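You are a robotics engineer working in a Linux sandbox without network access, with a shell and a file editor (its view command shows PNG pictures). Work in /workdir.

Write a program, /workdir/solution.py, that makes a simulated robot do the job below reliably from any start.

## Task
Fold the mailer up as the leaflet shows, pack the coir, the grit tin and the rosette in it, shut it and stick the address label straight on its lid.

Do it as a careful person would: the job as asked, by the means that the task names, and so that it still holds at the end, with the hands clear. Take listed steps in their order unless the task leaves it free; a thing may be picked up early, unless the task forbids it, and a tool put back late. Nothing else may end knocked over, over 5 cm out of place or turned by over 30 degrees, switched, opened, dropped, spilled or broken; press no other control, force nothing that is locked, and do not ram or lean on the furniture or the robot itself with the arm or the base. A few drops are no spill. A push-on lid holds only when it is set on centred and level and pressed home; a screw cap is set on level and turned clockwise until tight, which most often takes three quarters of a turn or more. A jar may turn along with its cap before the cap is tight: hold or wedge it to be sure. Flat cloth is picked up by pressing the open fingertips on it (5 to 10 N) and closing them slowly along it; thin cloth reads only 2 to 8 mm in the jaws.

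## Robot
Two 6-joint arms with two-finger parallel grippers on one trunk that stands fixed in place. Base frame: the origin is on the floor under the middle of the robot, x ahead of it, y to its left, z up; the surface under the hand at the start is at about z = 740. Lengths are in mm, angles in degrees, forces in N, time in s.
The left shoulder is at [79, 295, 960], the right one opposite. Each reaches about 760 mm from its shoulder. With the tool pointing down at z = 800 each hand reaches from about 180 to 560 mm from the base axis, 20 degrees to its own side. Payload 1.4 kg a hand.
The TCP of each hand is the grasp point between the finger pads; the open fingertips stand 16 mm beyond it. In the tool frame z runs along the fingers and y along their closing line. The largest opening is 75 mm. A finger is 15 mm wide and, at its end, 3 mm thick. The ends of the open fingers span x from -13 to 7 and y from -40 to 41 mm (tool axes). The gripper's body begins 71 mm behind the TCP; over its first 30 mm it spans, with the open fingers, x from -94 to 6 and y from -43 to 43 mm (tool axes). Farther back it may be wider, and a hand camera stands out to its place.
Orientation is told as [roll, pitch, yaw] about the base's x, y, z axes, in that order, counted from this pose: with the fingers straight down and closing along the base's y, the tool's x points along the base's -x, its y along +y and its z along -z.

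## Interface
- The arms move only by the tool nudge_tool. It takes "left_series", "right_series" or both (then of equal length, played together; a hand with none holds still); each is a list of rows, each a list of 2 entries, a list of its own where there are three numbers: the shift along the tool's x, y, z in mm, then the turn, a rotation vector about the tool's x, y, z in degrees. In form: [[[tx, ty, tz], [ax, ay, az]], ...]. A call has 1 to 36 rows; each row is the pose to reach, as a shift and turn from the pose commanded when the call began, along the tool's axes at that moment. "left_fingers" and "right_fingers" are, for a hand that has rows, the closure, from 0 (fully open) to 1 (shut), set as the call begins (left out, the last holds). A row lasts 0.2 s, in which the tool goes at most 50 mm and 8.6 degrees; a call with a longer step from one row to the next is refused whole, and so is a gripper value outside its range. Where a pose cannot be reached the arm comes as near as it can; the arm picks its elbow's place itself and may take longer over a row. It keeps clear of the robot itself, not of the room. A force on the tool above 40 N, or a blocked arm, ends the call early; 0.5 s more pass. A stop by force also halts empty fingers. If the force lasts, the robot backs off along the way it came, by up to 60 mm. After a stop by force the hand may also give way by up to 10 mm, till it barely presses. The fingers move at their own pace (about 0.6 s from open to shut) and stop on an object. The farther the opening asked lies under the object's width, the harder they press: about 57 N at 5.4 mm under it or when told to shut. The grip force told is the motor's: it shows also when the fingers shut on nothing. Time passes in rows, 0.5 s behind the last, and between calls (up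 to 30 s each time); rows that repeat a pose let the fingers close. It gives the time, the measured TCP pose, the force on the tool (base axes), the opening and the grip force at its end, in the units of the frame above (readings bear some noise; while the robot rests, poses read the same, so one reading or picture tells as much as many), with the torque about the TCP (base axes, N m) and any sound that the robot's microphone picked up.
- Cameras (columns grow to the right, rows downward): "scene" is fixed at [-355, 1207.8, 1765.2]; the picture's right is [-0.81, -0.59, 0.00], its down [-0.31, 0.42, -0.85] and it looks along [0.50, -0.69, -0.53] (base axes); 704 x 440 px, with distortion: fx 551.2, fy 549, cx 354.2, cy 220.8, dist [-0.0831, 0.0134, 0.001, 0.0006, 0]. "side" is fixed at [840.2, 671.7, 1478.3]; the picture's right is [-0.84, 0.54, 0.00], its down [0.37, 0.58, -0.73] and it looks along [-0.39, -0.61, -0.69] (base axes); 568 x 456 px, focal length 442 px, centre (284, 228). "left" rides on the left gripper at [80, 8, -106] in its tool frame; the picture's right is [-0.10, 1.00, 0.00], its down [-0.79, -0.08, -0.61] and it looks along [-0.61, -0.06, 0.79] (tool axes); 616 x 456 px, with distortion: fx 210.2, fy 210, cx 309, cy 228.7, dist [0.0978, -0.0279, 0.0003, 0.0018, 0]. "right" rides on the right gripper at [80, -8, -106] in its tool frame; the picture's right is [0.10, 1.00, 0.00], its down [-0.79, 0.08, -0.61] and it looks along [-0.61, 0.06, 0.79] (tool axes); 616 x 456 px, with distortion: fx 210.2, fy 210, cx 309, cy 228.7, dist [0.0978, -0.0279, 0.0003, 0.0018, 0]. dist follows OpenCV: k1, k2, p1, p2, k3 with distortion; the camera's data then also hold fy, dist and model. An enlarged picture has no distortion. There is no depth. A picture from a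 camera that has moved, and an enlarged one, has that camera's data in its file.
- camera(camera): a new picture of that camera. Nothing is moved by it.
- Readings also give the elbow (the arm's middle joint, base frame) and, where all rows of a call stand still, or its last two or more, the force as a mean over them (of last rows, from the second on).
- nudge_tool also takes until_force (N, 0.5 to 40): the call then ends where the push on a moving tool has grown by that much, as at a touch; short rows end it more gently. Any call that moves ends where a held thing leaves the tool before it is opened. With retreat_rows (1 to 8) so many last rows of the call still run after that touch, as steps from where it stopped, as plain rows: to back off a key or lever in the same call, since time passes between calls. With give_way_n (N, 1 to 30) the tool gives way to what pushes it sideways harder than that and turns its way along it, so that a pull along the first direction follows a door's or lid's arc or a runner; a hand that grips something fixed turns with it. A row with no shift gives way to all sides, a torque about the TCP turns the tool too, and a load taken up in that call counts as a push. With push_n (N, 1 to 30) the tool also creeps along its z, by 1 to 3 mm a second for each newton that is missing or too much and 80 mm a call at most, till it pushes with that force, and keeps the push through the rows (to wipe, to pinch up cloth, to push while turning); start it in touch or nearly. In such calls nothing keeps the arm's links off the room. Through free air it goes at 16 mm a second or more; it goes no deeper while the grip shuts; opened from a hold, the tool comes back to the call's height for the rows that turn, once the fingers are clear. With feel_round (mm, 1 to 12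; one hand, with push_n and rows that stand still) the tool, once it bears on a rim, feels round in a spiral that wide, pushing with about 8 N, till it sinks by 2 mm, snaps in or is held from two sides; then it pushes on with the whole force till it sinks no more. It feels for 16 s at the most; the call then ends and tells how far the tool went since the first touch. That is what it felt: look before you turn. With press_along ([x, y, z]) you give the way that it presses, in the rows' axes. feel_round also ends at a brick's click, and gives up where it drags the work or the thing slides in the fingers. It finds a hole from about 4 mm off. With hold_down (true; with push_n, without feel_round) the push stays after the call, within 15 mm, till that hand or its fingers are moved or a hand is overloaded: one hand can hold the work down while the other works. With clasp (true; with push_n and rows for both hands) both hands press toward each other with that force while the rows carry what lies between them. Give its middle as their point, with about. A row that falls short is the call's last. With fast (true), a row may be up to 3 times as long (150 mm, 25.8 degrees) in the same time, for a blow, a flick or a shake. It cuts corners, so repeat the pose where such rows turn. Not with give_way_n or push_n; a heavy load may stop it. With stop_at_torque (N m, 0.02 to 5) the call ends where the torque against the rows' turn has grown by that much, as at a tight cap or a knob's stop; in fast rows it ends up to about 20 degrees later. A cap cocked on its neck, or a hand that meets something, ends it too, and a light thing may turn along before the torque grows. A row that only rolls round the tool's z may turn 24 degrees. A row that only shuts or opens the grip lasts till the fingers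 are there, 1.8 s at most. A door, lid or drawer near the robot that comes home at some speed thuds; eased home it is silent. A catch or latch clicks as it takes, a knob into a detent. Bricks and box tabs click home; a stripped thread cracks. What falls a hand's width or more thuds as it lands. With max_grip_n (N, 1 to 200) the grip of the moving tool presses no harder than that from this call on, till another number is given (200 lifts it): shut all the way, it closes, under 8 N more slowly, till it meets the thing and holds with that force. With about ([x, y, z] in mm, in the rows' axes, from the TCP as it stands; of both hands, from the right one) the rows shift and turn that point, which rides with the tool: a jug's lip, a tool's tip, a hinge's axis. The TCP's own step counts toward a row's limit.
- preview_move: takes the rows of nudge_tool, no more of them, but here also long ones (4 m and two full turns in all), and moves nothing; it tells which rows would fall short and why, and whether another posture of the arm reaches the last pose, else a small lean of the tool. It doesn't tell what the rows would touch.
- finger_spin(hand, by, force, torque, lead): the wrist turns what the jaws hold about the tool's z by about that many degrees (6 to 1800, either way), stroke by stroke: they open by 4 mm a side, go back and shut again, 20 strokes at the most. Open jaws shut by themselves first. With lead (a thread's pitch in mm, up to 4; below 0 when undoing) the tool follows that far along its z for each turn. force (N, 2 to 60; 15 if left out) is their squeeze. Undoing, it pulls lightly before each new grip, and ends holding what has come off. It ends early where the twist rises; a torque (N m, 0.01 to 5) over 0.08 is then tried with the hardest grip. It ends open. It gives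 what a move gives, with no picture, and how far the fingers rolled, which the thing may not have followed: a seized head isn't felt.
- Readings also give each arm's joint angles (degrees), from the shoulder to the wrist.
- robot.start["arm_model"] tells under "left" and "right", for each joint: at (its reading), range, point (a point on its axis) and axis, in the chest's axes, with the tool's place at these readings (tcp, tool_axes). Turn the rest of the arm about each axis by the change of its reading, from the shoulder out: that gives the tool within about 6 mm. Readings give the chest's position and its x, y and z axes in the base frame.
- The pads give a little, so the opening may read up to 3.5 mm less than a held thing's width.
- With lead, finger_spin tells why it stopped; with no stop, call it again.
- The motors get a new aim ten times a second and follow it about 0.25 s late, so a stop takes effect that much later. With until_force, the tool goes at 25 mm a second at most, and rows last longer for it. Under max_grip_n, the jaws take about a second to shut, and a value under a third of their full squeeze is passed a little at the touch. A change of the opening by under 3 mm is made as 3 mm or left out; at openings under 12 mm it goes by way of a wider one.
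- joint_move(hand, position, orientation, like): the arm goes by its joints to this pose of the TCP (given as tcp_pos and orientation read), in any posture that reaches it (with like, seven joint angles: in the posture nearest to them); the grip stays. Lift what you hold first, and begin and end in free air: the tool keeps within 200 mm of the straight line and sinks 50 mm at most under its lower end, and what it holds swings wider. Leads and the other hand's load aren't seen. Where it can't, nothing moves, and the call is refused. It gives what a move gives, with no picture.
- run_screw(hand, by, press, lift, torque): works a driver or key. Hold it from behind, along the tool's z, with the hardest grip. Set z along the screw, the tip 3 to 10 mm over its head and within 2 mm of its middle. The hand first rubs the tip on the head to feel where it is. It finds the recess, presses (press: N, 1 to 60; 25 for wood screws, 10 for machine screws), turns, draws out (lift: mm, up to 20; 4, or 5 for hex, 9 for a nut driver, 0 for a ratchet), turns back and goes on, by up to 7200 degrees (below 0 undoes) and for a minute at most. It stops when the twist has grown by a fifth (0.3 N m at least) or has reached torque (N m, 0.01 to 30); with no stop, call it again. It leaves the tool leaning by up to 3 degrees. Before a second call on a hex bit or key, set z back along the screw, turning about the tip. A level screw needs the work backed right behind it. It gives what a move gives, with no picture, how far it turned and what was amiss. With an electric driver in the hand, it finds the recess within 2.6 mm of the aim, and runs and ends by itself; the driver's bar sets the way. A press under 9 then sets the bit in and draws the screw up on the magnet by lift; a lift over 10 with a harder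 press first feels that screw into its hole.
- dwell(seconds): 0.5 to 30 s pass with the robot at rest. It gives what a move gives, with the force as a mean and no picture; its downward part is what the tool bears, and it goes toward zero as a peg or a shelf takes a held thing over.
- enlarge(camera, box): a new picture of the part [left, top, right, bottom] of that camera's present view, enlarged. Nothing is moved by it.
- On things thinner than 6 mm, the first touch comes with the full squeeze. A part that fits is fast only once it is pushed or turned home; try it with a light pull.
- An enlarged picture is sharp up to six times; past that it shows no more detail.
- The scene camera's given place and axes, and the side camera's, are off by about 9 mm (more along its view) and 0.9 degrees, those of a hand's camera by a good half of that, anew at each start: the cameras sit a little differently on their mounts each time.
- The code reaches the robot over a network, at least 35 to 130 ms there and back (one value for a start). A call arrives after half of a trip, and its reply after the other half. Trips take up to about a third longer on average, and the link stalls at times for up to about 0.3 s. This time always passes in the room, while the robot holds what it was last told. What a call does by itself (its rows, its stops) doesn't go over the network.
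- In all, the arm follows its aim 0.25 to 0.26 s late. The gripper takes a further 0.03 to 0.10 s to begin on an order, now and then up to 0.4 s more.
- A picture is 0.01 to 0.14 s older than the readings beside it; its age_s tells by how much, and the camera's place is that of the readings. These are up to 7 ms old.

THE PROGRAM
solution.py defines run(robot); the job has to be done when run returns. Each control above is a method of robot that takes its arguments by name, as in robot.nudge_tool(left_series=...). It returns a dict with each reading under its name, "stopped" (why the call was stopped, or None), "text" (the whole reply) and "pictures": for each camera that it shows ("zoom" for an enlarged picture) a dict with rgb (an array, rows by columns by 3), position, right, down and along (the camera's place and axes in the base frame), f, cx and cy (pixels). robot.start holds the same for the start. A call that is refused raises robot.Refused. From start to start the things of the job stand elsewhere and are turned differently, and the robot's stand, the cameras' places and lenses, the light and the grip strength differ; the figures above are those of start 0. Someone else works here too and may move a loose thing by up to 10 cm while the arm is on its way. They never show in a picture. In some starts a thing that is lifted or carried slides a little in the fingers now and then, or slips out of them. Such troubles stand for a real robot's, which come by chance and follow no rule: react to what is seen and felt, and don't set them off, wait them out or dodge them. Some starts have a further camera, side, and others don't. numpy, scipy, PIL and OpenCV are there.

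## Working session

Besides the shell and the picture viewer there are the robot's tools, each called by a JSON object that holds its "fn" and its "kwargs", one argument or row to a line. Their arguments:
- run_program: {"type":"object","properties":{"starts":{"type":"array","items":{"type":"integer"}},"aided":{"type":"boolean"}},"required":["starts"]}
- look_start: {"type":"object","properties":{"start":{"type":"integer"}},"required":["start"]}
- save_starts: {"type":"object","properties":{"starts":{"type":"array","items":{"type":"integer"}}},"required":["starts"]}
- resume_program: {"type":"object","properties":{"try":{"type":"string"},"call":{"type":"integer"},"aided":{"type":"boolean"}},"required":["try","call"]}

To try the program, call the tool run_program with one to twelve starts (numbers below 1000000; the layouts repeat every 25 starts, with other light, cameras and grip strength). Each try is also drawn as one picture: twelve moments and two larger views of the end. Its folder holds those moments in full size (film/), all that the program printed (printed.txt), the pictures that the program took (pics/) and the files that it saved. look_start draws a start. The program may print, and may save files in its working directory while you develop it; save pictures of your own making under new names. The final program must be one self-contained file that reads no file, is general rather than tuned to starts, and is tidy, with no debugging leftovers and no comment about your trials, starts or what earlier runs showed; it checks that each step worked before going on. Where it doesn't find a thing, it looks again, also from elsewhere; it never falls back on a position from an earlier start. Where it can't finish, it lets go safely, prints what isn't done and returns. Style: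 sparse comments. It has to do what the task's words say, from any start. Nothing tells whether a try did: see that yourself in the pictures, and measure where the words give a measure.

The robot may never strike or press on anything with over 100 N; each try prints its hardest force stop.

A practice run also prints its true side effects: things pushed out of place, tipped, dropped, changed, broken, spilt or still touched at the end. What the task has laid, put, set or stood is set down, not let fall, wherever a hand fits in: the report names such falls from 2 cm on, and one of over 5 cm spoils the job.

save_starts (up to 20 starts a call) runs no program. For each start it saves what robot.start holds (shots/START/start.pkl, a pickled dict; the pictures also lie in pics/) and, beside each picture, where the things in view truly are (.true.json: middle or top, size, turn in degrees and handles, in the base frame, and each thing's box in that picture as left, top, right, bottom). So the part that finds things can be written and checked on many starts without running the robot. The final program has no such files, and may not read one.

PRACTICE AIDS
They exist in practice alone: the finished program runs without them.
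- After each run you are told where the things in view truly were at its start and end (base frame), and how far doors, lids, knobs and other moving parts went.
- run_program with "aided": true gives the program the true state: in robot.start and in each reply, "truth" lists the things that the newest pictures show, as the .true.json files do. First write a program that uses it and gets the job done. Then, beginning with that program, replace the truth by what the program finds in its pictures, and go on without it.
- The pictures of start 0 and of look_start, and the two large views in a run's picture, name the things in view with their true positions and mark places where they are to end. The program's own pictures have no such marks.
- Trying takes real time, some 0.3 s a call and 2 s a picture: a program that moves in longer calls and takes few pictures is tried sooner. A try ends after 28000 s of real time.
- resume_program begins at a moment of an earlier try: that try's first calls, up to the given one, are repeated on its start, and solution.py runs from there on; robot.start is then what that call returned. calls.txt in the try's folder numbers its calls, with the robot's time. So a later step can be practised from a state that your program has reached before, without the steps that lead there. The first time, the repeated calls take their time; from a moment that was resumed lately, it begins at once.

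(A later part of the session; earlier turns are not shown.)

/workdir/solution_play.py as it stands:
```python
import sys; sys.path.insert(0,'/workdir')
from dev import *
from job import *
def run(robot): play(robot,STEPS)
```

```bash
cd /workdir && W=160 ./sg 174_start4 first_side pack | grep -v "sett\|trav"
```

```text
== first_side /177 t=340
179 raise_side:238 LOOK R q0.53 err -1 -2 r-0.9 t0 
180 raise_side:243 go L 2 98 12 F 0 -1 6 w2 R -29 261 177 F 2 -2 0 w0 Lout=13 x=371 y=136 yaw=-0 tilt=13
181 raise_side:244 go R -30 272 80 F 0 0 4 w0
182 raise_side:244 go R -36 171 54 F -1 3 2 w0 Rout=10 Rtop=6 Rinn=5 x=374 y=140
183 raise_side:246 go L 2 96 14 F -1 1 3 w2 R -35 149 93 F -1 1 -5 w0 Rout=28 x=376 y=136 yaw=2 tilt=15
184 raise_side:246 go L 3 97 13 F 1 2 -2 w2 R -35 142 83 F -3 4 1 w0 Lout=9 Rout=43 y=133 tilt=10
185 raise_side:246 go L 3 97 13 F 1 2 2 w2 R -35 136 57 F -4 3 1 w0 Lout=1 Rout=61 Rtop=2 Rinn=1 x=374 tilt=1
186 raise_side:246 go L 1 96 13 F 1 2 2 w2.3 R -34 112 62 F 0 3 -6 w0 Rout=86 y=136
187 raise_side:247 go R -27 110 107 F 1 1 -5 w0 Rtop=4 Rinn=4 x=372 y=134
188 roll:251 go R -28 135 88 F -1 0 3 w74.9 Rout=89
189 roll:252 go R -23 90 50 F -2 5 8 w74.9 Lfe=92 Rtop=60 Rinn=28 y=139
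190 roll:254 insi R -21 83 49 F -1 4 3 w60.1 Rfe=92 Rtop=64 Rinn=40 y=141
191 roll:254 insi R -21 82 31 F -1 3 5 w52.6 Rfe=90 Rtop=67 Rinn=68 y=136
192 roll:254 insi R -20 83 18 F -1 4 3 w45.6 Rtop=75 Rinn=73
193 roll:254 insi R -19 92 19 F 4 -7 -3 w32 Rinn=86 y=134 yaw=-0
194 roll:254 insi R -20 96 25 F 2 -4 -5 w18.3 Rinn=97 y=129
195 seat:259 go R -20 96 36 F 0 -2 -6 w18.3 Rtop=73 y=126 tilt=3
197 seat:259 jaws R -20 100 38 F -1 0 -2 w9.8 Rtop=70 Rinn=110
198 seat:259 go R -19 101 17 F -4 3 13 w10.1 Rtop=73 Rinn=107 y=131 tilt=0
199 seat:260 jaws R -19 101 12 F -1 0 5 w17.9 Rtop=69
200 seat:259 go R -17 97 28 F 3 -6 -5 w17.9 Rtop=65
202 seat:259 jaws R -18 100 36 F 2 -4 0 w9 Rtop=69 Rinn=111
203 seat:259 go R -20 103 23 F -7 2 30 w9
204 seat:260 jaws R -19 101 12 F -2 0 8 w17.9 Rinn=108
205 seat:259 go R -18 97 21 F 0 -1 -4 w17.9 Rtop=66
207 seat:259 jaws R -20 100 33 F 1 -2 0 w9.4 Rtop=70 Rinn=110
208 seat:259 go R -16 101 11 F -3 0 10 w9.8 Rtop=73 Rinn=107
209 seat:260 jaws R -16 101 12 F -1 2 0 w17.6
210 seat:259 go R -13 99 31 F 0 0 -4 w17.6
212 seat:259 jaws R -16 100 37 F 2 -3 -1 w9.4
213 seat:259 go R -13 101 18 F -3 2 18 w9.4 Rtop=77 Rinn=103 y=131
214 seat:260 jaws R -17 101 10 F -2 1 6 w18.3
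215 seat:262 jaws R -18 101 11 F 0 0 0 w30.4
216 seat:262 leav R -14 97 95 F 1 0 -3 w30.4
218 lock_side:279 LOOK R q0.47 err 0 -1 r-0.2 t0 Rout=88/90? Rtop=85/76 Rinn=102/103?
== second_side /218 t=412
220 hold_side:266 LOOK R q0.46 err 1 -1 r-0.4 t0 Rtop=85/76 Rinn=95/104
221 hold_side:266 go R -3 101 83 F 0 0 3 w36.3
224 hold_side:266 go R -2 100 31 F -2 3 2 w36.3
227 hold_side:266 jaws R 0 101 30 F -4 5 3 w8.6
228 let_go:235 jaws L 2 99 13 F -2 0 1 w40.2
229 let_go:235 leav L 8 96 117 F 0 0 -3 w40.2 front=84
231 second_side:286 LOOK L q0.46 err -2 -2 r-0.7 t0 Lfe=93/90? Lbe=90/90? Rtop=85/76 Rinn=95/104
232 tow:182 go R -1 104 28 F 2 -5 3 w8.6 x=393 y=13 tilt=3
234 raise_side:238 LOOK L q0.22 err 1 -9 r-1.4 t3 Rtop=85/76 Rinn=95/104
235 look:60 go L -22 225 162 F 2 1 0 w0 y=11
237 raise_side:238 LOOK L q0.31 err -3 -4 r-1.6 t2 Rtop=85/76 Rinn=95/105
239 raise_side:238 LOOK L q0.28 err -2 -2 r-1.5 t2 Rtop=84/76 Rinn=94/105
240 raise_side:243 go L -11 259 174 F -5 -3 -1 w0 R -3 105 27 F 2 -1 3 w8.6 y=5 tilt=15
241 raise_side:244 go L -14 266 77 F -1 0 3 w0
242 raise_side:244 go L -17 167 59 F -2 10 7 w0 Ltop=19 Linn=18 Rtop=75 Rinn=106 x=396 y=-1 tilt=13
243 raise_side:246 go L -16 154 90 F 0 4 -3 w0 R -5 103 27 F -2 3 9 w8.6 Lout=25 Ltop=10 Linn=8
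244 raise_side:246 go L -18 148 81 F -3 4 0 w0 R -3 102 28 F -4 5 7 w8.6 Lout=40 Ltop=6 Linn=5 yaw=-2 tilt=8
245 raise_side:246 go L -19 141 56 F -1 5 6 w0 R -4 99 29 F -3 7 3 w8.6 Lout=56 y=-5 tilt=0
246 raise_side:246 go L -18 117 62 F 0 2 -3 w0 R -4 99 28 F -3 6 3 w8.6 Lout=79 Ltop=0 Linn=0
247 raise_side:247 go L -12 113 106 F 0 1 -4 w0 Lout=83 x=393 y=2 yaw=-0
248 roll:251 go L -13 136 87 F 1 0 3 w74.5 Lout=86 Ltop=5 Linn=4
249 roll:252 go L -15 92 44 F -2 3 8 w74.9 Lout=90 Ltop=83 Linn=15 y=-2
250 roll:254 insi L -10 82 46 F 0 0 -1 w60.1 Ltop=89
251 roll:254 insi L -8 82 31 F -3 2 5 w51.9 Ltop=92 Linn=41
252 roll:254 insi L -7 81 19 F -3 2 4 w46 Linn=56 y=1
253 roll:254 insi L -5 88 20 F 4 -5 -3 w32.4 Linn=66 x=390 y=5
254 roll:254 insi L -7 93 27 F 3 -4 -5 w17.9 Ltop=76 Linn=94 y=8 tilt=2 !! row 3 (left hand): the held thing left the tool
255 roll:254 insi L -6 94 28 F 4 -5 -4 w17.9
256 seat:259 go L -6 93 35 F 1 -2 -6 w17.6 x=392 y=15 tilt=4
258 seat:259 jaws L -5 93 38 F 2 -2 -1 w15.2 Ltop=73 Linn=100
259 seat:259 go L -7 96 17 F -3 1 16 w15.2 y=4 tilt=0
260 seat:260 jaws L -7 96 12 F -2 0 6 w18.3
261 seat:259 go L -7 96 31 F 1 -2 -5 w18.3 y=12 tilt=3
263 seat:259 jaws L -7 97 35 F 4 -4 -1 w10.1 Ltop=69 Linn=110 y=14
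264 seat:259 go L -6 100 15 F -6 -1 20 w9.4 Ltop=80 Linn=100 y=6 tilt=0 !! heard: click, click
265 seat:260 jaws L -8 103 9 F -3 0 6 w18.3
266 seat:262 jaws L -8 105 8 F -5 1 3 w30.4
267 seat:262 leav L -5 104 96 F 1 -1 -5 w30.4
== to_packing /267 t=518
270 tow:182 go R -2 102 29 F -5 3 1 w8.6 x=399
271 let_go:235 jaws R -2 100 29 F 0 0 0 w39.4 front=86
272 let_go:235 leav R 4 95 133 F 1 0 -3 w39.4
275 to_packing:291 LOOK R q0.48 err -1 -1 r0.3 t0 Rtop=84/73 Rinn=94/106
== pack /275 t=529
```

```bash
cd /workdir && for s in 1 3 5; do echo "#### $s"; grep -E "roll:25[24]|seat:259 (go|jaws)|lock_side|click" runs/174_start$s/log.txt | cut -c1-140 | awk '!/seat:259 go .* w1[5-9]/'; done
```

```text
#### 1
185 roll:252 go R -22 89 45 F -2 4 7 w75 Lbe=92 Rout=90 Rtop=66 Rinn=29 yaw=-4
186 roll:254 insi R -19 81 46 F -1 2 0 w60.2 Rinn=42 y=5 !! stopped in row 4 (right hand): the held thing left the tool; the commanded pose 
187 roll:254 insi R -18 82 45 F 0 0 1 w60.2
188 roll:254 insi R -17 82 30 F -3 2 4 w52.1 Rout=88 Rtop=69 Rinn=66
189 roll:254 insi R -16 81 17 F -2 3 3 w46.2 Rtop=77 Rinn=71
190 roll:254 insi R -16 89 19 F 3 -5 -1 w32.2 Rinn=82 y=2
191 roll:254 insi R -18 96 27 F 2 -3 -5 w17.9 Rtop=73 Rinn=99 y=-1
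194 seat:259 jaws R -19 97 38 F 1 -2 0 w12.9 Rinn=104
195 seat:259 go R -17 100 15 F -4 3 15 w9.2 Rinn=108 y=-1
199 seat:259 jaws R -20 100 35 F 3 -4 0 w9.2 Rtop=70 Rinn=110 x=386 yaw=-4
200 seat:259 go R -18 100 13 F -6 1 22 w9.2 Rtop=75 Rinn=105
204 seat:259 jaws R -17 100 36 F 0 -1 -1 w9.8
205 seat:259 go R -14 99 13 F -2 0 12 w10.1
209 seat:259 jaws R -17 99 37 F 3 -3 -1 w9.2
210 seat:259 go R -13 100 15 F -4 2 21 w9.2 Rout=90 Rtop=78 Rinn=102
215 lock_side:279 LOOK R q0.49 err -2 1 r1.2 t0 Rout=85/90? Rtop=91/77 Rinn=99/102?
240 roll:252 go L -19 91 42 F -2 3 6 w74.5 Lout=90 Ltop=84 Linn=14 y=-7
241 roll:254 insi L -15 83 43 F 0 1 -2 w61 Ltop=90 Linn=18
242 roll:254 insi L -13 81 30 F -4 3 4 w52.1 Ltop=92 Linn=38 x=394
243 roll:254 insi L -11 82 18 F -3 3 4 w45.6 Linn=53 y=-5
244 roll:254 insi L -12 90 20 F 4 -5 -3 w33 Linn=65 x=391 y=-2
245 roll:254 insi L -10 96 27 F 4 -4 -4 w19 Ltop=79 Linn=91 y=1 yaw=0 tilt=2
248 seat:259 jaws L -10 95 37 F 3 -3 -6 w16.5 Ltop=75 Linn=97
253 seat:259 jaws L -12 96 36 F 4 -1 -2 w9 Ltop=70 Linn=110
254 seat:259 go L -14 101 14 F -4 1 15 w9 Ltop=73 Linn=107 Rtop=75 Rinn=105 y=-2 yaw=-2 tilt=0
258 seat:259 jaws L -11 100 37 F 4 -3 -1 w9.5 Ltop=77
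259 seat:259 go L -8 101 13 F -2 1 10 w9.5 Ltop=81 Linn=100 !! heard: click, click
#### 3
270 roll:252 go R -40 92 42 F -2 3 5 w74.8 Rtop=88 Rinn=10
271 roll:254 insi R -35 84 45 F 0 1 -3 w60 Rtop=98 Rinn=8 y=85
272 roll:254 insi R -32 82 32 F -3 4 5 w52 Rinn=29
273 roll:254 insi R -31 83 21 F -2 3 4 w46 Rinn=45
274 roll:254 insi R -31 91 21 F 3 -4 -3 w32.5 Rinn=59 x=387 y=81
275 roll:254 insi R -32 102 27 F 3 -4 -4 w17.6 Rtop=69 Rinn=110 !! stopped in row 3 (right hand): the held thing left the tool; the commande
276 roll:254 insi R -26 98 29 F -4 4 2 w17.6
279 seat:259 jaws R -21 102 37 F 2 -4 -1 w9.4 Rtop=74 Rinn=106 y=79
280 seat:259 go R -19 103 15 F -2 1 14 w9.8 Rtop=83 Rinn=97 !! heard: click, click
314 roll:252 go L -11 93 41 F -3 2 6 w74.8 Lout=90 Ltop=88 Linn=14 y=-4
315 roll:254 insi L -7 85 43 F 0 0 -2 w59.8 Ltop=98 Linn=12
316 roll:254 insi L -6 83 30 F -3 2 4 w51.8 Linn=32
317 roll:254 insi L -4 82 19 F -3 2 3 w45.9 Linn=47
318 roll:254 insi L -4 91 20 F 4 -5 -3 w32.1 Linn=59
319 roll:254 insi L -5 97 26 F 4 -4 -4 w16.6 Ltop=74 Linn=98 y=1 !! stopped in row 3 (left hand): the held thing left the tool; the commande
320 roll:254 insi L -4 97 28 F 5 -4 -5 w16.6 tilt=2
323 seat:259 jaws L -5 96 38 F 5 -4 0 w14.8 Linn=101
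328 seat:259 jaws L -5 101 37 F 2 -2 0 w8.8 Ltop=70 Linn=111
329 seat:259 go L -6 104 19 F -8 0 29 w9.2 Ltop=81 Linn=99 !! heard: click, click
#### 5
206 roll:252 go L -26 87 43 F -2 3 7 w74.9 Ltop=68 Linn=31 Rfe=92 Rbe=91
207 roll:254 insi L -24 81 43 F 0 1 -1 w60 Linn=44 y=-76
208 roll:254 insi L -22 79 29 F -2 3 4 w52.8 Linn=65 y=-73
209 roll:254 insi L -21 81 16 F -2 4 3 w45.8 Ltop=76 Linn=73
210 roll:254 insi L -22 89 18 F 3 -6 -3 w31.9 Ltop=82 Linn=78 x=386
211 roll:254 insi L -24 96 26 F 3 -5 -4 w16.6 Ltop=70 Linn=102 y=-69
214 seat:259 jaws L -23 97 37 F -1 0 0 w12.5 Linn=106
215 seat:259 go L -21 99 13 F -1 1 11 w10.1 Ltop=73 Rfe=89 Rbe=89
219 seat:259 jaws L -21 99 36 F 0 0 -1 w9.1 y=-69
220 seat:259 go L -20 101 20 F -8 2 29 w9.4 Ltop=80 Linn=100 !! heard: click, click
249 roll:252 go R -18 89 41 F -3 2 6 w74.9 Rtop=92 Rinn=11 y=24
250 roll:254 insi R -13 83 44 F 0 1 -2 w60 Rtop=98
251 roll:254 insi R -11 81 30 F -2 2 4 w52.1 Rinn=32
252 roll:254 insi R -10 80 18 F -2 3 3 w46.1 Rinn=47
253 roll:254 insi R -8 90 18 F 4 -4 -3 w30.7 Rinn=61 x=386 y=20
254 roll:254 insi R -8 96 26 F 4 -3 -4 w18.7 Rtop=73 Rinn=100 !! stopped in row 3 (right hand): the held thing left the tool; the commanded 
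255 roll:254 insi R -10 96 27 F 1 0 -4 w18.7
258 seat:259 jaws R -6 98 39 F 3 -3 -1 w13.2
259 seat:259 go R -7 100 14 F -4 3 13 w8.9 Rtop=82 !! heard: click, click
```

View /workdir/runs/174_start3/film.png

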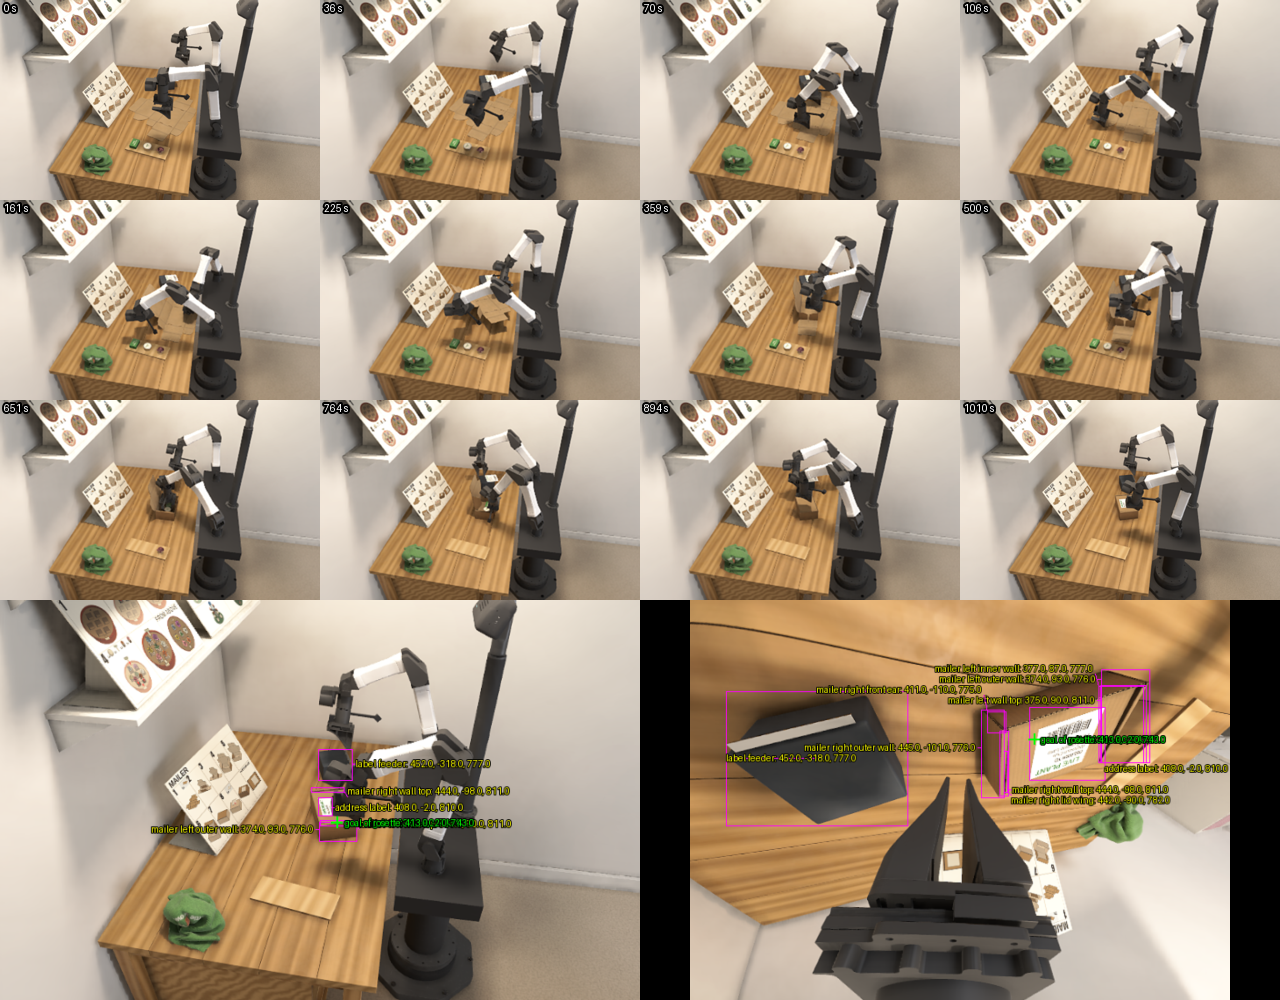

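```bash
cd /workdir && W=175 ./sg 174_start0 first_ears zzz | grep -v "hold [LR]" | sed -n '1,4p;28,70p'; echo; grep -B4 "FAILED" runs/174_start3/log.txt | cut -c1-190
```

```text
== first_ears /137 t=230
138 tow:182 go R -76 52 42 F 4 -2 5 w5.8 back=85 lid=-24 x=351 y=11 yaw=4
143 approach:65 trav L -28 227 166 F -5 0 -2 w0
144 set_front:212 LOOK L q0.45 err 0 0 r-0.0 t0 front=86/85 back=84/84 lid=-25/-24? Lfe=1/1 Lbe=-41/-41?
168 hold_ears:231 go L -3 103 65 F -2 0 3 w45.7 !! left h..(row 1: the arm would meet the robot's body; short by 18.0 mm and 1.0 degrees)
169 hold_ears:232 go L -3 103 64 F 0 -2 3 w19.7 !! left h..(row 1: the arm would meet the robot's body; short by 17.0 mm and 1.0 degrees)
170 hold_ears:232 jaws L -3 103 64 F -2 3 1 w0
FAILED first_ears the ears were missed
  ALL front 85 | back 92 | lid -24 | left front ear 92 | left back ear 92 | left wing 3 | right back ear -36 | M [328.6 -12.3] 3
173 release:476 go L -15 99 150 F 1 0 -4 w0 lid=-9
174 release:474 jaws R -85 60 14 F 0 1 5 w30.4 front=60 x=332 y=-17 yaw=4
175 release:476 go R -81 59 146 F 0 -1 -4 w30.1 front=49 x=325 y=-28
176 approach:65 trav R -55 206 171 F -4 -1 0 w0
177 take_stock:481 LOOK R q0.47 err 0 0 r-0.2 t0 front=48/49? back=90/91? lid=-13/-11 tuck=2/0 Lfe=92/92 Lwin=0/3 Rfe=-1/-1 Rwin=2/0
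178 approach:65 trav L -42 219 173 F 5 -1 0 w0
179 take_stock:481 LOOK L q0.48 err -1 0 r-0.4 t0 front=48/49? back=90/91? lid=-14/-11? tuck=3/0? Lfe=93/92 Lwin=7/3 Rfe=-0/-1 Rwin=-1/0
== raise_front /179 t=320
180 take_front:155 trav R -94 55 106 F 0 1 3 w74.9 back=89
181 take_front:155 trav R -87 53 106 F -4 3 0 w74.9
182 take_front:155 sett R -87 52 106 F -3 3 -1 w74.9
183 take_front:155 go R -87 53 92 F -2 -1 3 w74.9 !! right ..(row 2: the arm would meet the robot's body; short by 5.0 mm and 0.0 degrees)
184 take_front:155 go R -86 52 93 F -1 -1 2 w74.9 !! right ..(row 1: the arm would meet the robot's body; short by 12.0 mm and 0.0 degrees)
185 take_front:156 insi R -87 52 92 F 1 0 3 w44.9 !! right ..(row 1: the arm would meet the robot's body; short by 20.0 mm and 0.0 degrees)
186 take_front:156 insi R -79 54 55 F -1 1 5 w23.9 !! right ..(row 3: the arm would meet the robot's body; short by 20.0 mm and 0.0 degrees)
187 take_front:156 insi R -81 53 43 F 1 0 3 w0 !! right ..(row 1: the arm would meet the robot's body; short by 12.0 mm and 0.0 degrees)
188 take_front:157 jaws R -61 51 55 F 6 4 6 w74 front=42
189 take_front:157 leav R -99 73 107 F 2 2 -1 w74.6
FAILED raise_front the front wall was missed
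  ALL front 42 | back 88 | lid -11 | left front ear 92 | left back ear 92 | left wing 3 | right back ear -35 | M [323.  -28.4] 3
192 release:476 go L -46 223 205 F 0 -1 -3 w0
193 release:474 jaws R -100 75 106 F 3 0 -2 w74.6
194 release:476 go R -117 87 148 F 1 1 -3 w74.8
GAVE UP

188 hold_ears:232 jaws L 2 99 13 F -2 3 1 w2.4
189 first_ears:272 unho R -66 52 32 F -7 9 -2 w2.2 tilt=2
190 let_go:235 jaws R -72 47 33 F -1 2 0 w30.3 x=368
191 let_go:235 leav R -70 45 104 F 1 0 -3 w30.3 !! right ..(row 4: the arm would meet the other arm; short by 15.0 mm and 0.0 degrees)
FAILED first_ears the right hand did not get clear
```

```bash
cd /workdir && W=150 ./sg 174_start5 shut_box zzz | sed '/FAILED/q'; echo;  W=150 ./sg 174_start3 shut_box turn_box | grep "shut:"
```

```text
== shut_box /409 t=706
410 approach:65 trav L -52 216 170 F -5 0 -2 w29.5
411 shut:394 LOOK L q0.56 err 0 -2 r-0.9 t0 lid=-2/-3? tuck=47/47? Linn=94/102
412 shut:397 trav L 64 9 289 F 0 1 1 w74.9
413 shut:397 go L 79 8 257 F -4 4 0 w74.9
414 shut:397 sett L 85 5 257 F -7 7 -5 w74.9
415 shut:397 sett L 84 6 255 F 6 -7 3 w74.9
416 shut:398 go L 8 11 191 F -3 2 3 w74.9 lid=24 tuck=73
417 shut:399 insi L 6 11 178 F -7 6 0 w61.9 tuck=88
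418 shut:399 insi L 3 11 167 F -9 6 2 w54 tuck=99
419 shut:399 insi L -7 11 156 F -9 6 2 w48.2 lid=31 x=426 y=8
420 shut:400 insi L -27 11 135 F 4 -3 4 w48 lid=45 tuck=93 Lwin=88 Rwin=88
421 shut:400 insi L -45 11 118 F 3 -5 1 w47.5 lid=58 tuck=82 x=433
422 shut:400 insi L -54 13 106 F 2 -4 0 w47.8 lid=65 tuck=75 x=437
423 shut:400 insi L -61 12 96 F 0 -2 1 w47.5 lid=71 tuck=72 x=440
424 shut:400 insi L -65 13 88 F -1 0 4 w47.5 lid=74
425 shut:402 trav R 0 44 155 F -7 4 -3 w0 x=443
426 shut:402 go R -26 45 88 F 3 2 3 w0 lid=81 tuck=54
427 shut:402 insi L -97 14 122 F 3 -5 -2 w47.5
428 shut:403 go R -27 44 75 F -2 4 24 w0 lid=87 tuck=37
429 shut:403 hold R -27 44 77 F -3 4 11 w0
430 shut:403 hold R -27 45 76 F 2 1 17 w0
431 shut:404 go L -116 76 144 F 1 -3 -1 w47.5
432 shut:404 trav L -87 219 169 F -5 0 -1 w47.5
433 shut:404 unho R -26 43 139 F 1 0 -4 w0 lid=56 tuck=42 yaw=-2
434 approach:65 trav R -84 217 172 F 4 0 0 w0
435 shut:405 LOOK R q0.35 err 1 1 r0.1 t0 lid=56/56? tuck=79/42? Linn=94/102
436 approach:65 trav R -54 216 172 F -6 -1 -2 w0
437 shut:405 LOOK R q0.35 err 0 0 r0.4 t0 lid=53/56? tuck=51/42?
FAILED shut_box the lid does not stay shut

483 shut:394 LOOK L q0.52 err 1 0 r-0.2 t0 lid=-4/-4? tuck=48/51?
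484 shut:397 trav L 74 11 290 F -7 7 -5 w74.5
485 shut:397 go L 88 11 258 F -1 0 2 w74.5
486 shut:397 sett L 89 10 257 F -8 7 -4 w74.5
487 shut:398 go L 6 13 189 F -1 2 5 w74.5 lid=25 tuck=78
488 shut:399 insi L 4 14 178 F -7 7 0 w61.6 tuck=92
489 shut:399 insi L 5 14 166 F -7 7 1 w53.7 tuck=106
490 shut:399 insi L -1 15 153 F -7 6 2 w47.9 tuck=112 x=416 yaw=-0
491 shut:400 insi L -13 13 137 F 4 -3 5 w48.3 lid=38 Rwin=88
492 shut:400 insi L -26 14 118 F 0 0 1 w48.1 lid=51 !! row 4 (left hand): the held thing left the tool
493 shut:400 insi L -26 14 119 F 4 -5 1 w48
494 shut:400 insi L -34 14 107 F 2 -4 2 w48 lid=58
495 shut:400 insi L -38 13 98 F 0 -1 4 w48 lid=64 tuck=109 x=419
496 shut:400 insi L -42 13 89 F -1 -1 5 w48.1 lid=69
497 shut:402 trav R 27 43 160 F -8 4 -2 w0 tuck=107 x=421 y=2
498 shut:402 go R -1 49 93 F 5 -1 5 w0 lid=74 Lwin=89
499 shut:402 insi L -75 14 122 F 3 -6 -2 w47.7 tuck=101
500 shut:403 go R -3 49 72 F 0 0 6 w0 lid=92 tuck=88
501 shut:403 hold R -3 48 71 F 0 1 11 w0
502 shut:403 hold R -3 49 70 F 1 2 18 w0
503 shut:404 go L -95 73 143 F 1 -5 -1 w47.7
504 shut:404 trav L -68 219 169 F -7 0 -1 w47.7
505 shut:404 unho R -2 47 134 F 1 -1 -3 w0
507 shut:405 LOOK R q0.53 err -1 -1 r0.7 t0 lid=86/92? tuck=89/88?
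```

```bash
cd /workdir && W=165 ./sg 174_start0 first_ears zzz | grep -v "hold [LR]" | sed -n '5,28p'; sed -n 1,40p model.py
```

```text
145 approach:65 trav L -55 216 165 F 5 1 1 w0
146 set_front:212 LOOK L q0.45 err -3 -1 r0.0 t0 front=87/85 back=83/84 lid=-25/-24? Lfe=2/1 Lbe=-40/-41?
147 fold_ear:198 trav L 41 210 106 F -4 -1 1 w0
148 fold_ear:198 trav L 42 205 109 F 1 1 -4 w0
149 fold_ear:198 go L 126 117 23 F 8 0 -4 w0
150 fold_ear:199 go L 63 58 37 F -9 3 5 w0 back=75 Lbe=172 x=334
151 fold_ear:200 go L 27 100 103 F 0 0 -6 w0 Lbe=92 y=-15
152 fold_ear:201 LOOK L q0.38 err -3 1 r-0.1 t0 Lbe=93/92
153 fold_ear:198 trav L -86 156 108 F -2 0 -3 w0 back=81
154 fold_ear:198 go L -89 157 34 F 0 0 3 w0
155 fold_ear:199 go L -52 63 29 F 9 3 1 w0 Lfe=172 x=329 y=-12
156 fold_ear:200 go L -16 96 100 F 1 1 -3 w0 Lfe=92
157 fold_ear:201 LOOK L q0.44 err 0 -1 r-0.3 t0 Lfe=91/92 Lbe=91/92
158 fold_ears:207 trav L -38 133 148 F 1 -2 -2 w0
159 approach:65 trav L -49 211 169 F 3 -2 0 w0
160 set_front:212 LOOK L q0.44 err -1 0 r-0.3 t0 front=86/85 back=82/81 lid=-25/-24? Lfe=93/92 Lbe=92/92
161 stand_back:221 trav L 141 197 127 F -5 -2 1 w0
162 stand_back:221 go L 114 196 127 F -6 -2 0 w0 back=92 Lwin=3
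163 approach:65 trav L -48 210 170 F 5 0 2 w0
164 stand_back:221 LOOK L q0.45 err -3 -1 r-0.6 t0 back=92/92 lid=-11/-24?
165 approach:65 trav L -16 125 108 F -1 0 4 w45.7
166 hold_ears:230 LOOK L q0.41 err 0 -2 r0.0 t0 Lfe=91/92 Lbe=92/92
167 hold_ears:231 go L -4 104 64 F -1 0 3 w45.7 !! left h..(row 4: the arm would meet the robot's body; short by 10.0 mm and 0.0 degrees)
168 hold_ears:231 go L -3 103 65 F -2 0 3 w45.7 !! left h..(row 1: the arm would meet the robot's body; short by 18.0 mm and 1.0 degrees)
from core import *
from scipy.spatial import ConvexHull
# flat outlines (a,b) for the left half; name: parent, hinge point, hinge axis, polygon
def sym(P): return P+[(a,-b) for a,b in P[::-1]]
PARTS={
 'base':(None,None,None,sym([(-64,103),(64,103)])),
 'front':('base',(-64,0),(0,1,0),sym([(-133.5,100),(-64,100)])),
 'back':('base',(64,0),(0,-1,0),sym([(64,100),(133,100)])),
 'lid':('back',(133,0),(0,-1,0),sym([(133,93),(258,93)])),
 'tuck':('lid',(258,0),(0,-1,0),sym([(258,87),(300,87),(312,83),(318,75),(320,64)]))}
for s,k in ((1,'L'),(-1,'R')):
    m=lambda P:[(a,s*b) for a,b in P]
    PARTS.update({
    'fe'+k:('front',(0,s*100),(s,0,0),m([(-67,100),(-67,157),(-71,161),(-116,161),(-128.5,136),(-131,100)])),
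    'be'+k:('back',(0,s*100),(s,0,0),m([(67,100),(67,157),(71,161),(116,161),(128.5,136),(131,100)])),
    'wing'+k:('lid',(0,s*93),(s,0,0),m([(136,93),(136,100),(143,118),(160,137),(188,154),(230,154),(251,93)])),
    'outer'+k:('base',(0,s*103),(s,0,0),m([(-67,103),(67,103),(67,172),(-67,172)])),
    'top'+k:('outer'+k,(0,s*172),(s,0,0),m([(-63,172),(63,172),(63,179),(-63,179)])),
    'inner'+k:('top'+k,(0,s*179),(s,0,0),m([(-62,179),(62,179),(58.5,247),(-58.5,247)]))})
def place(name,A):
    par,p,ax,_=PARTS[name]
    if par is None: return np.eye(3),vec(0,0,1.5)
    Rp,tp=place(par,A); Rk=rv(vec(*ax)*A.get(name,A.get(name[:-1],0))); p=vec(*p,0)
    return Rp@Rk,tp+Rp@(p-Rk@p)
_g={}
def grid(name):
    if name not in _g:
        P=np.array(PARTS[name][3],np.float32); lo,hi=P.min(0),P.max(0)
        G=[(a,b) for a in np.arange(lo[0],hi[0],4) for b in np.arange(lo[1],hi[1],4) if cv2.pointPolygonTest(P,(float(a),float(b)),False)>0]
        for u,v in zip(P,np.roll(P,1,0)): G+=list(np.linspace(u,v,int(np.linalg.norm(u-v)/2)+2))
        _g[name]=np.c_[np.array(G),np.zeros(len(G))]
    return _g[name]
def cloud(name,A): Rk,t=place(name,A); return grid(name)@Rk.T+t
def box(x,y,z): return np.array([(a,b,c) for a in x for b in y for c in z],float)
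def pieces(w):
    y=w/2; out={}
    for s,k in ((1,'+'),(-1,'-')):
        a=[(7,0,16),(7,2.5,16),(-5,0,16),(-5,2.5,16),(7,0,-10),(7,7.5,-10),(-26,0,-10),(-26,7.5,-10)]
        b=[(7,0,-10),(7,7.5,-10),(-26,0,-10),(-26,7.5,-10),(7,0,-52),(7,24,-52),(-52,16,-33),(-52,0,-33),(-72,0,-52),(-72,24,-52)]
        out['tip'+k]=(np.array(a,float)+(0,y,0))*(1,s,1); out['fin'+k]=(np.array(b,float)+(0,y,0))*(1,s,1)
```

```bash
cd /workdir && for s in 1 3; do W=150 ./sg 174_start$s pack zzz | grep -v "trav\|sett\|shut:\|feel" | grep "==\|!!\|SPY\|LOOK\|slip\|lab\|^[^0-9]" | cut -c1-130 | awk 'NR%1==0' | grep -v "fetch\|scout" | tail -42; done | head -70
```

```text
306 put:317 LOOK L q0.29 err 1 2 r0.3 t0 Rtop=85/75
325 put:317 LOOK L q0.28 err 3 3 r0.0 t0 
332 unpacked:322 LOOK L q0.45 err 1 -2 r0.1 t0 Rtop=84/74
333 SPY coir err [ 2.7 -3.1] r-0.1 [403.0, -44.0, 754.0] 0
333 SPY grit tin err [ 0.2 -2.8]  [407.0, 18.0, 754.0] 0
== fold_flaps /333 t=614
336 hold_front:343 LOOK R q0.44 err 1 2 r0.0 t0 Rtop=84/74 Rinn=95/105
341 fold_wing:365 LOOK L q0.46 err 2 0 r0.1 t0 lid=-19/-19? Lwin=4/-2? Rtop=84/74 Rinn=95/105
349 turn_wing:353 LOOK L q0.49 err 0 1 r-0.2 t0 lid=-8/-7 Lwin=47/48 Rtop=84/74 Rinn=95/105
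362 squeeze_wing:363 LOOK L q0.49 err 2 1 r0.2 t0 lid=-14/-14 Lwin=86/84? Rtop=84/74 Rinn=95/105
367 hold_front:343 LOOK L q0.44 err 0 -1 r0.1 t0 Rtop=84/74
372 fold_wing:365 LOOK R q0.47 err 1 0 r0.2 t0 lid=-16/-14? Rwin=-1/0? Rinn=94/105
380 turn_wing:353 LOOK R q0.50 err 0 1 r0.4 t0 lid=-8/-14? Rwin=47/48
392 squeeze_wing:363 LOOK R q0.52 err -1 2 r0.8 t0 lid=-15/-13? Rwin=87/86? Rinn=94/106
394 fold_tuck:384 LOOK R q0.48 err 0 2 r1.0 t0 lid=-13/-13? tuck=1/1? Rinn=94/106
405 fold_tuck:387 LOOK R q0.48 err -1 2 r0.7 t0 lid=-5/-5 tuck=47/49?
== shut_box /408 t=759
== turn_box /435 t=808
437 drag:32 LOOK L q0.55 err 1 -1 r-0.2 t0 Rtop=83/73 Rinn=94/106
450 drag:43 LOOK L q0.45 err 2 -1 r-0.4 t0 Rtop=83/73
== peel /450 t=832
455 SPY label err [ 1.3 -0.3] r-0.1 [383.0, -396.0, 815.0] 0
467 peel:437 go R -157 411 80 F 0 3 -4 w14 lab 0 0 77 r-1 t0 [814.0, 819.0]
468 peel:437 jaws R -157 410 82 F 1 1 -1 w0 lab 0 0 81 r-1 t0 [814.0, 827.0]
469 peel:439 go R -157 411 84 F 0 4 -3 w0 lab 0 0 82 r-1 t2 [814.0, 830.0]
470 peel:439 go R -157 410 90 F 1 5 -4 w0 lab 0 1 85 r-1 t12 [814.0, 836.0]
471 peel:441 go R -157 411 101 F 1 -1 -3 w0 lab -1 1 91 r0 t19 [815.0, 847.0]
472 peel:441 go R -157 410 108 F 1 0 -4 w0 lab -3 1 95 r1 t25 [815.0, 854.0]
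473 peel:442 go R -155 410 160 F 0 1 -3 w0 lab -8 -1 139 r4 t38 [847.0, 911.0]
== stick /473 t=860
475 stick:452 LOOK L q0.52 err 1 -2 r-0.3 t0 
slip costs [np.float64(39.42814091668936), np.float64(1.212799252197854), np.float64(0.8414822915799038)]
slip [-0.9 -1.2 -0.1]
483 stick:461 go R -22 39 128 F -3 2 3 w0 lab -1 1 111 r5 t39 [820.0, 882.0]
484 stick:461 go R -30 39 79 F -1 1 5 w0 lab 0 0 78 r-1 t2 [810.0, 825.0]
489 dab:449 shif L 30 1 90 F 0 -1 -2 w0 lab 0 0 76 r-1 t2 [808.0, 823.0]
498 stick:463 jaws R -29 40 79 F 0 0 4 w12 lab 0 0 74 r-1 t2 [808.0, 820.0]
499 stick:463 go R -63 38 100 F 3 1 -6 w12 lab 0 0 70 r-1 t2 [808.0, 812.0]
== press /503 t=911
530 press:466 LOOK L q0.55 err -1 -1 r-0.3 t0 lid=90/91? tuck=86/88? Rtop=84/73
(array([-2. ,  3.4,  0. ]), np.float64(0.4834227469802528))
== end /533 t=950
408 SPY coir err [ 3.  -3.2] r-0.9 [393.0, -44.0, 754.0] 0
408 SPY grit tin err [ 1.7 -1.5]  [398.0, 13.0, 754.0] 0
== fold_flaps /408 t=688
412 hold_front:343 LOOK R q0.41 err 1 1 r0.7 t0 Lwin=11/2
417 fold_wing:365 LOOK L q0.54 err 0 0 r-0.3 t0 lid=-15/-16? Lwin=10/2?
425 turn_wing:353 LOOK L q0.52 err -1 1 r0.2 t0 lid=-5/-6 Lwin=49/49
437 squeeze_wing:363 LOOK L q0.54 err 0 1 r0.2 t0 lid=-12/-11 Lwin=90/87?
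442 hold_front:343 LOOK L q0.44 err -1 0 r-0.0 t0 
448 fold_wing:365 LOOK R q0.49 err 1 -2 r0.1 t0 lid=-13/-11 Rwin=-2/0?
456 turn_wing:353 LOOK R q0.54 err 0 -1 r0.6 t0 lid=-6/-11? Rwin=49/48
468 squeeze_wing:363 LOOK R q0.52 err -1 -1 r0.2 t0 lid=-12/-11? Rwin=87/85?
470 fold_tuck:384 LOOK R q0.51 err 0 -1 r0.3 t0 lid=-13/-11? tuck=2/1?
478 fold_tuck:387 LOOK R q0.51 err 0 -2 r0.1 t0 lid=-5/-4 tuck=49/51?
== shut_box /481 t=829
== turn_box /507 t=876
509 drag:32 LOOK L q0.48 err 3 -1 r0.8 t0 
521 drag:43 LOOK L q0.50 err 0 2 r0.2 t0 
== peel /521 t=898
525 SPY label err [ 1.4 -3.5] r0.2 [417.0, -331.0, 815.0] 0
536 peel:437 go R -135 355 81 F 1 2 -5 w13.9 lab 0 3 77 r-1 t0 [814.0, 820.0]
537 peel:437 jaws R -135 355 81 F 1 3 -1 w0.1 lab 0 3 81 r-1 t0 [814.0, 827.0]
538 peel:439 go R -135 355 85 F 0 2 -5 w0.1 lab 0 3 83 r-1 t4 [814.0, 831.0]
539 peel:439 go R -134 354 90 F 0 4 -4 w0.1 lab 0 4 85 r-1 t13 [814.0, 837.0]
540 peel:441 go R -133 356 102 F 1 2 -5 w0.1 lab 1 3 92 r-0 t19 [815.0, 848.0]
541 peel:441 go R -133 356 110 F 2 2 -5 w0.1 lab 0 3 96 r1 t26 [815.0, 856.0]
542 peel:442 go R -130 356 160 F 0 0 -4 w0.1 lab -4 1 140 r5 t38 [848.0, 912.0]
== stick /542 t=923
544 stick:452 LOOK L q0.53 err -1 1 r0.1 t0 
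```

```bash
cd /workdir; ls; wc -l kin.py see.py bot.py eye.py job.py dev.py solution_play.py ed.py
```

```text
__pycache__
bot.py
bs
cat.py
chk.py
ck
core.py
crop.py
dev.py
dry.py
ed.py
eye.py
hits.py
job.py
job_bak.py
job_old.py
keep
kin.py
lg
lib0.py
lint.py
model.py
pics
plotlay.py
runs
see.py
sg
shots
solution.py
solution_play.py
start0
steps.py
t1.py
t10.py
t11.py
t12.py
t13.py
t14.py
t15.py
t16.py
t17.py
t18.py
t19.py
t2.py
t20.py
t3.py
t4.py
t5.py
t6.py
t7.py
t8.py
t9.py
v
vis.py
xl.py
   55 kin.py
  247 see.py
  185 bot.py
   99 eye.py
  490 job.py
  135 dev.py
    4 solution_play.py
   11 ed.py
 1226 total
```

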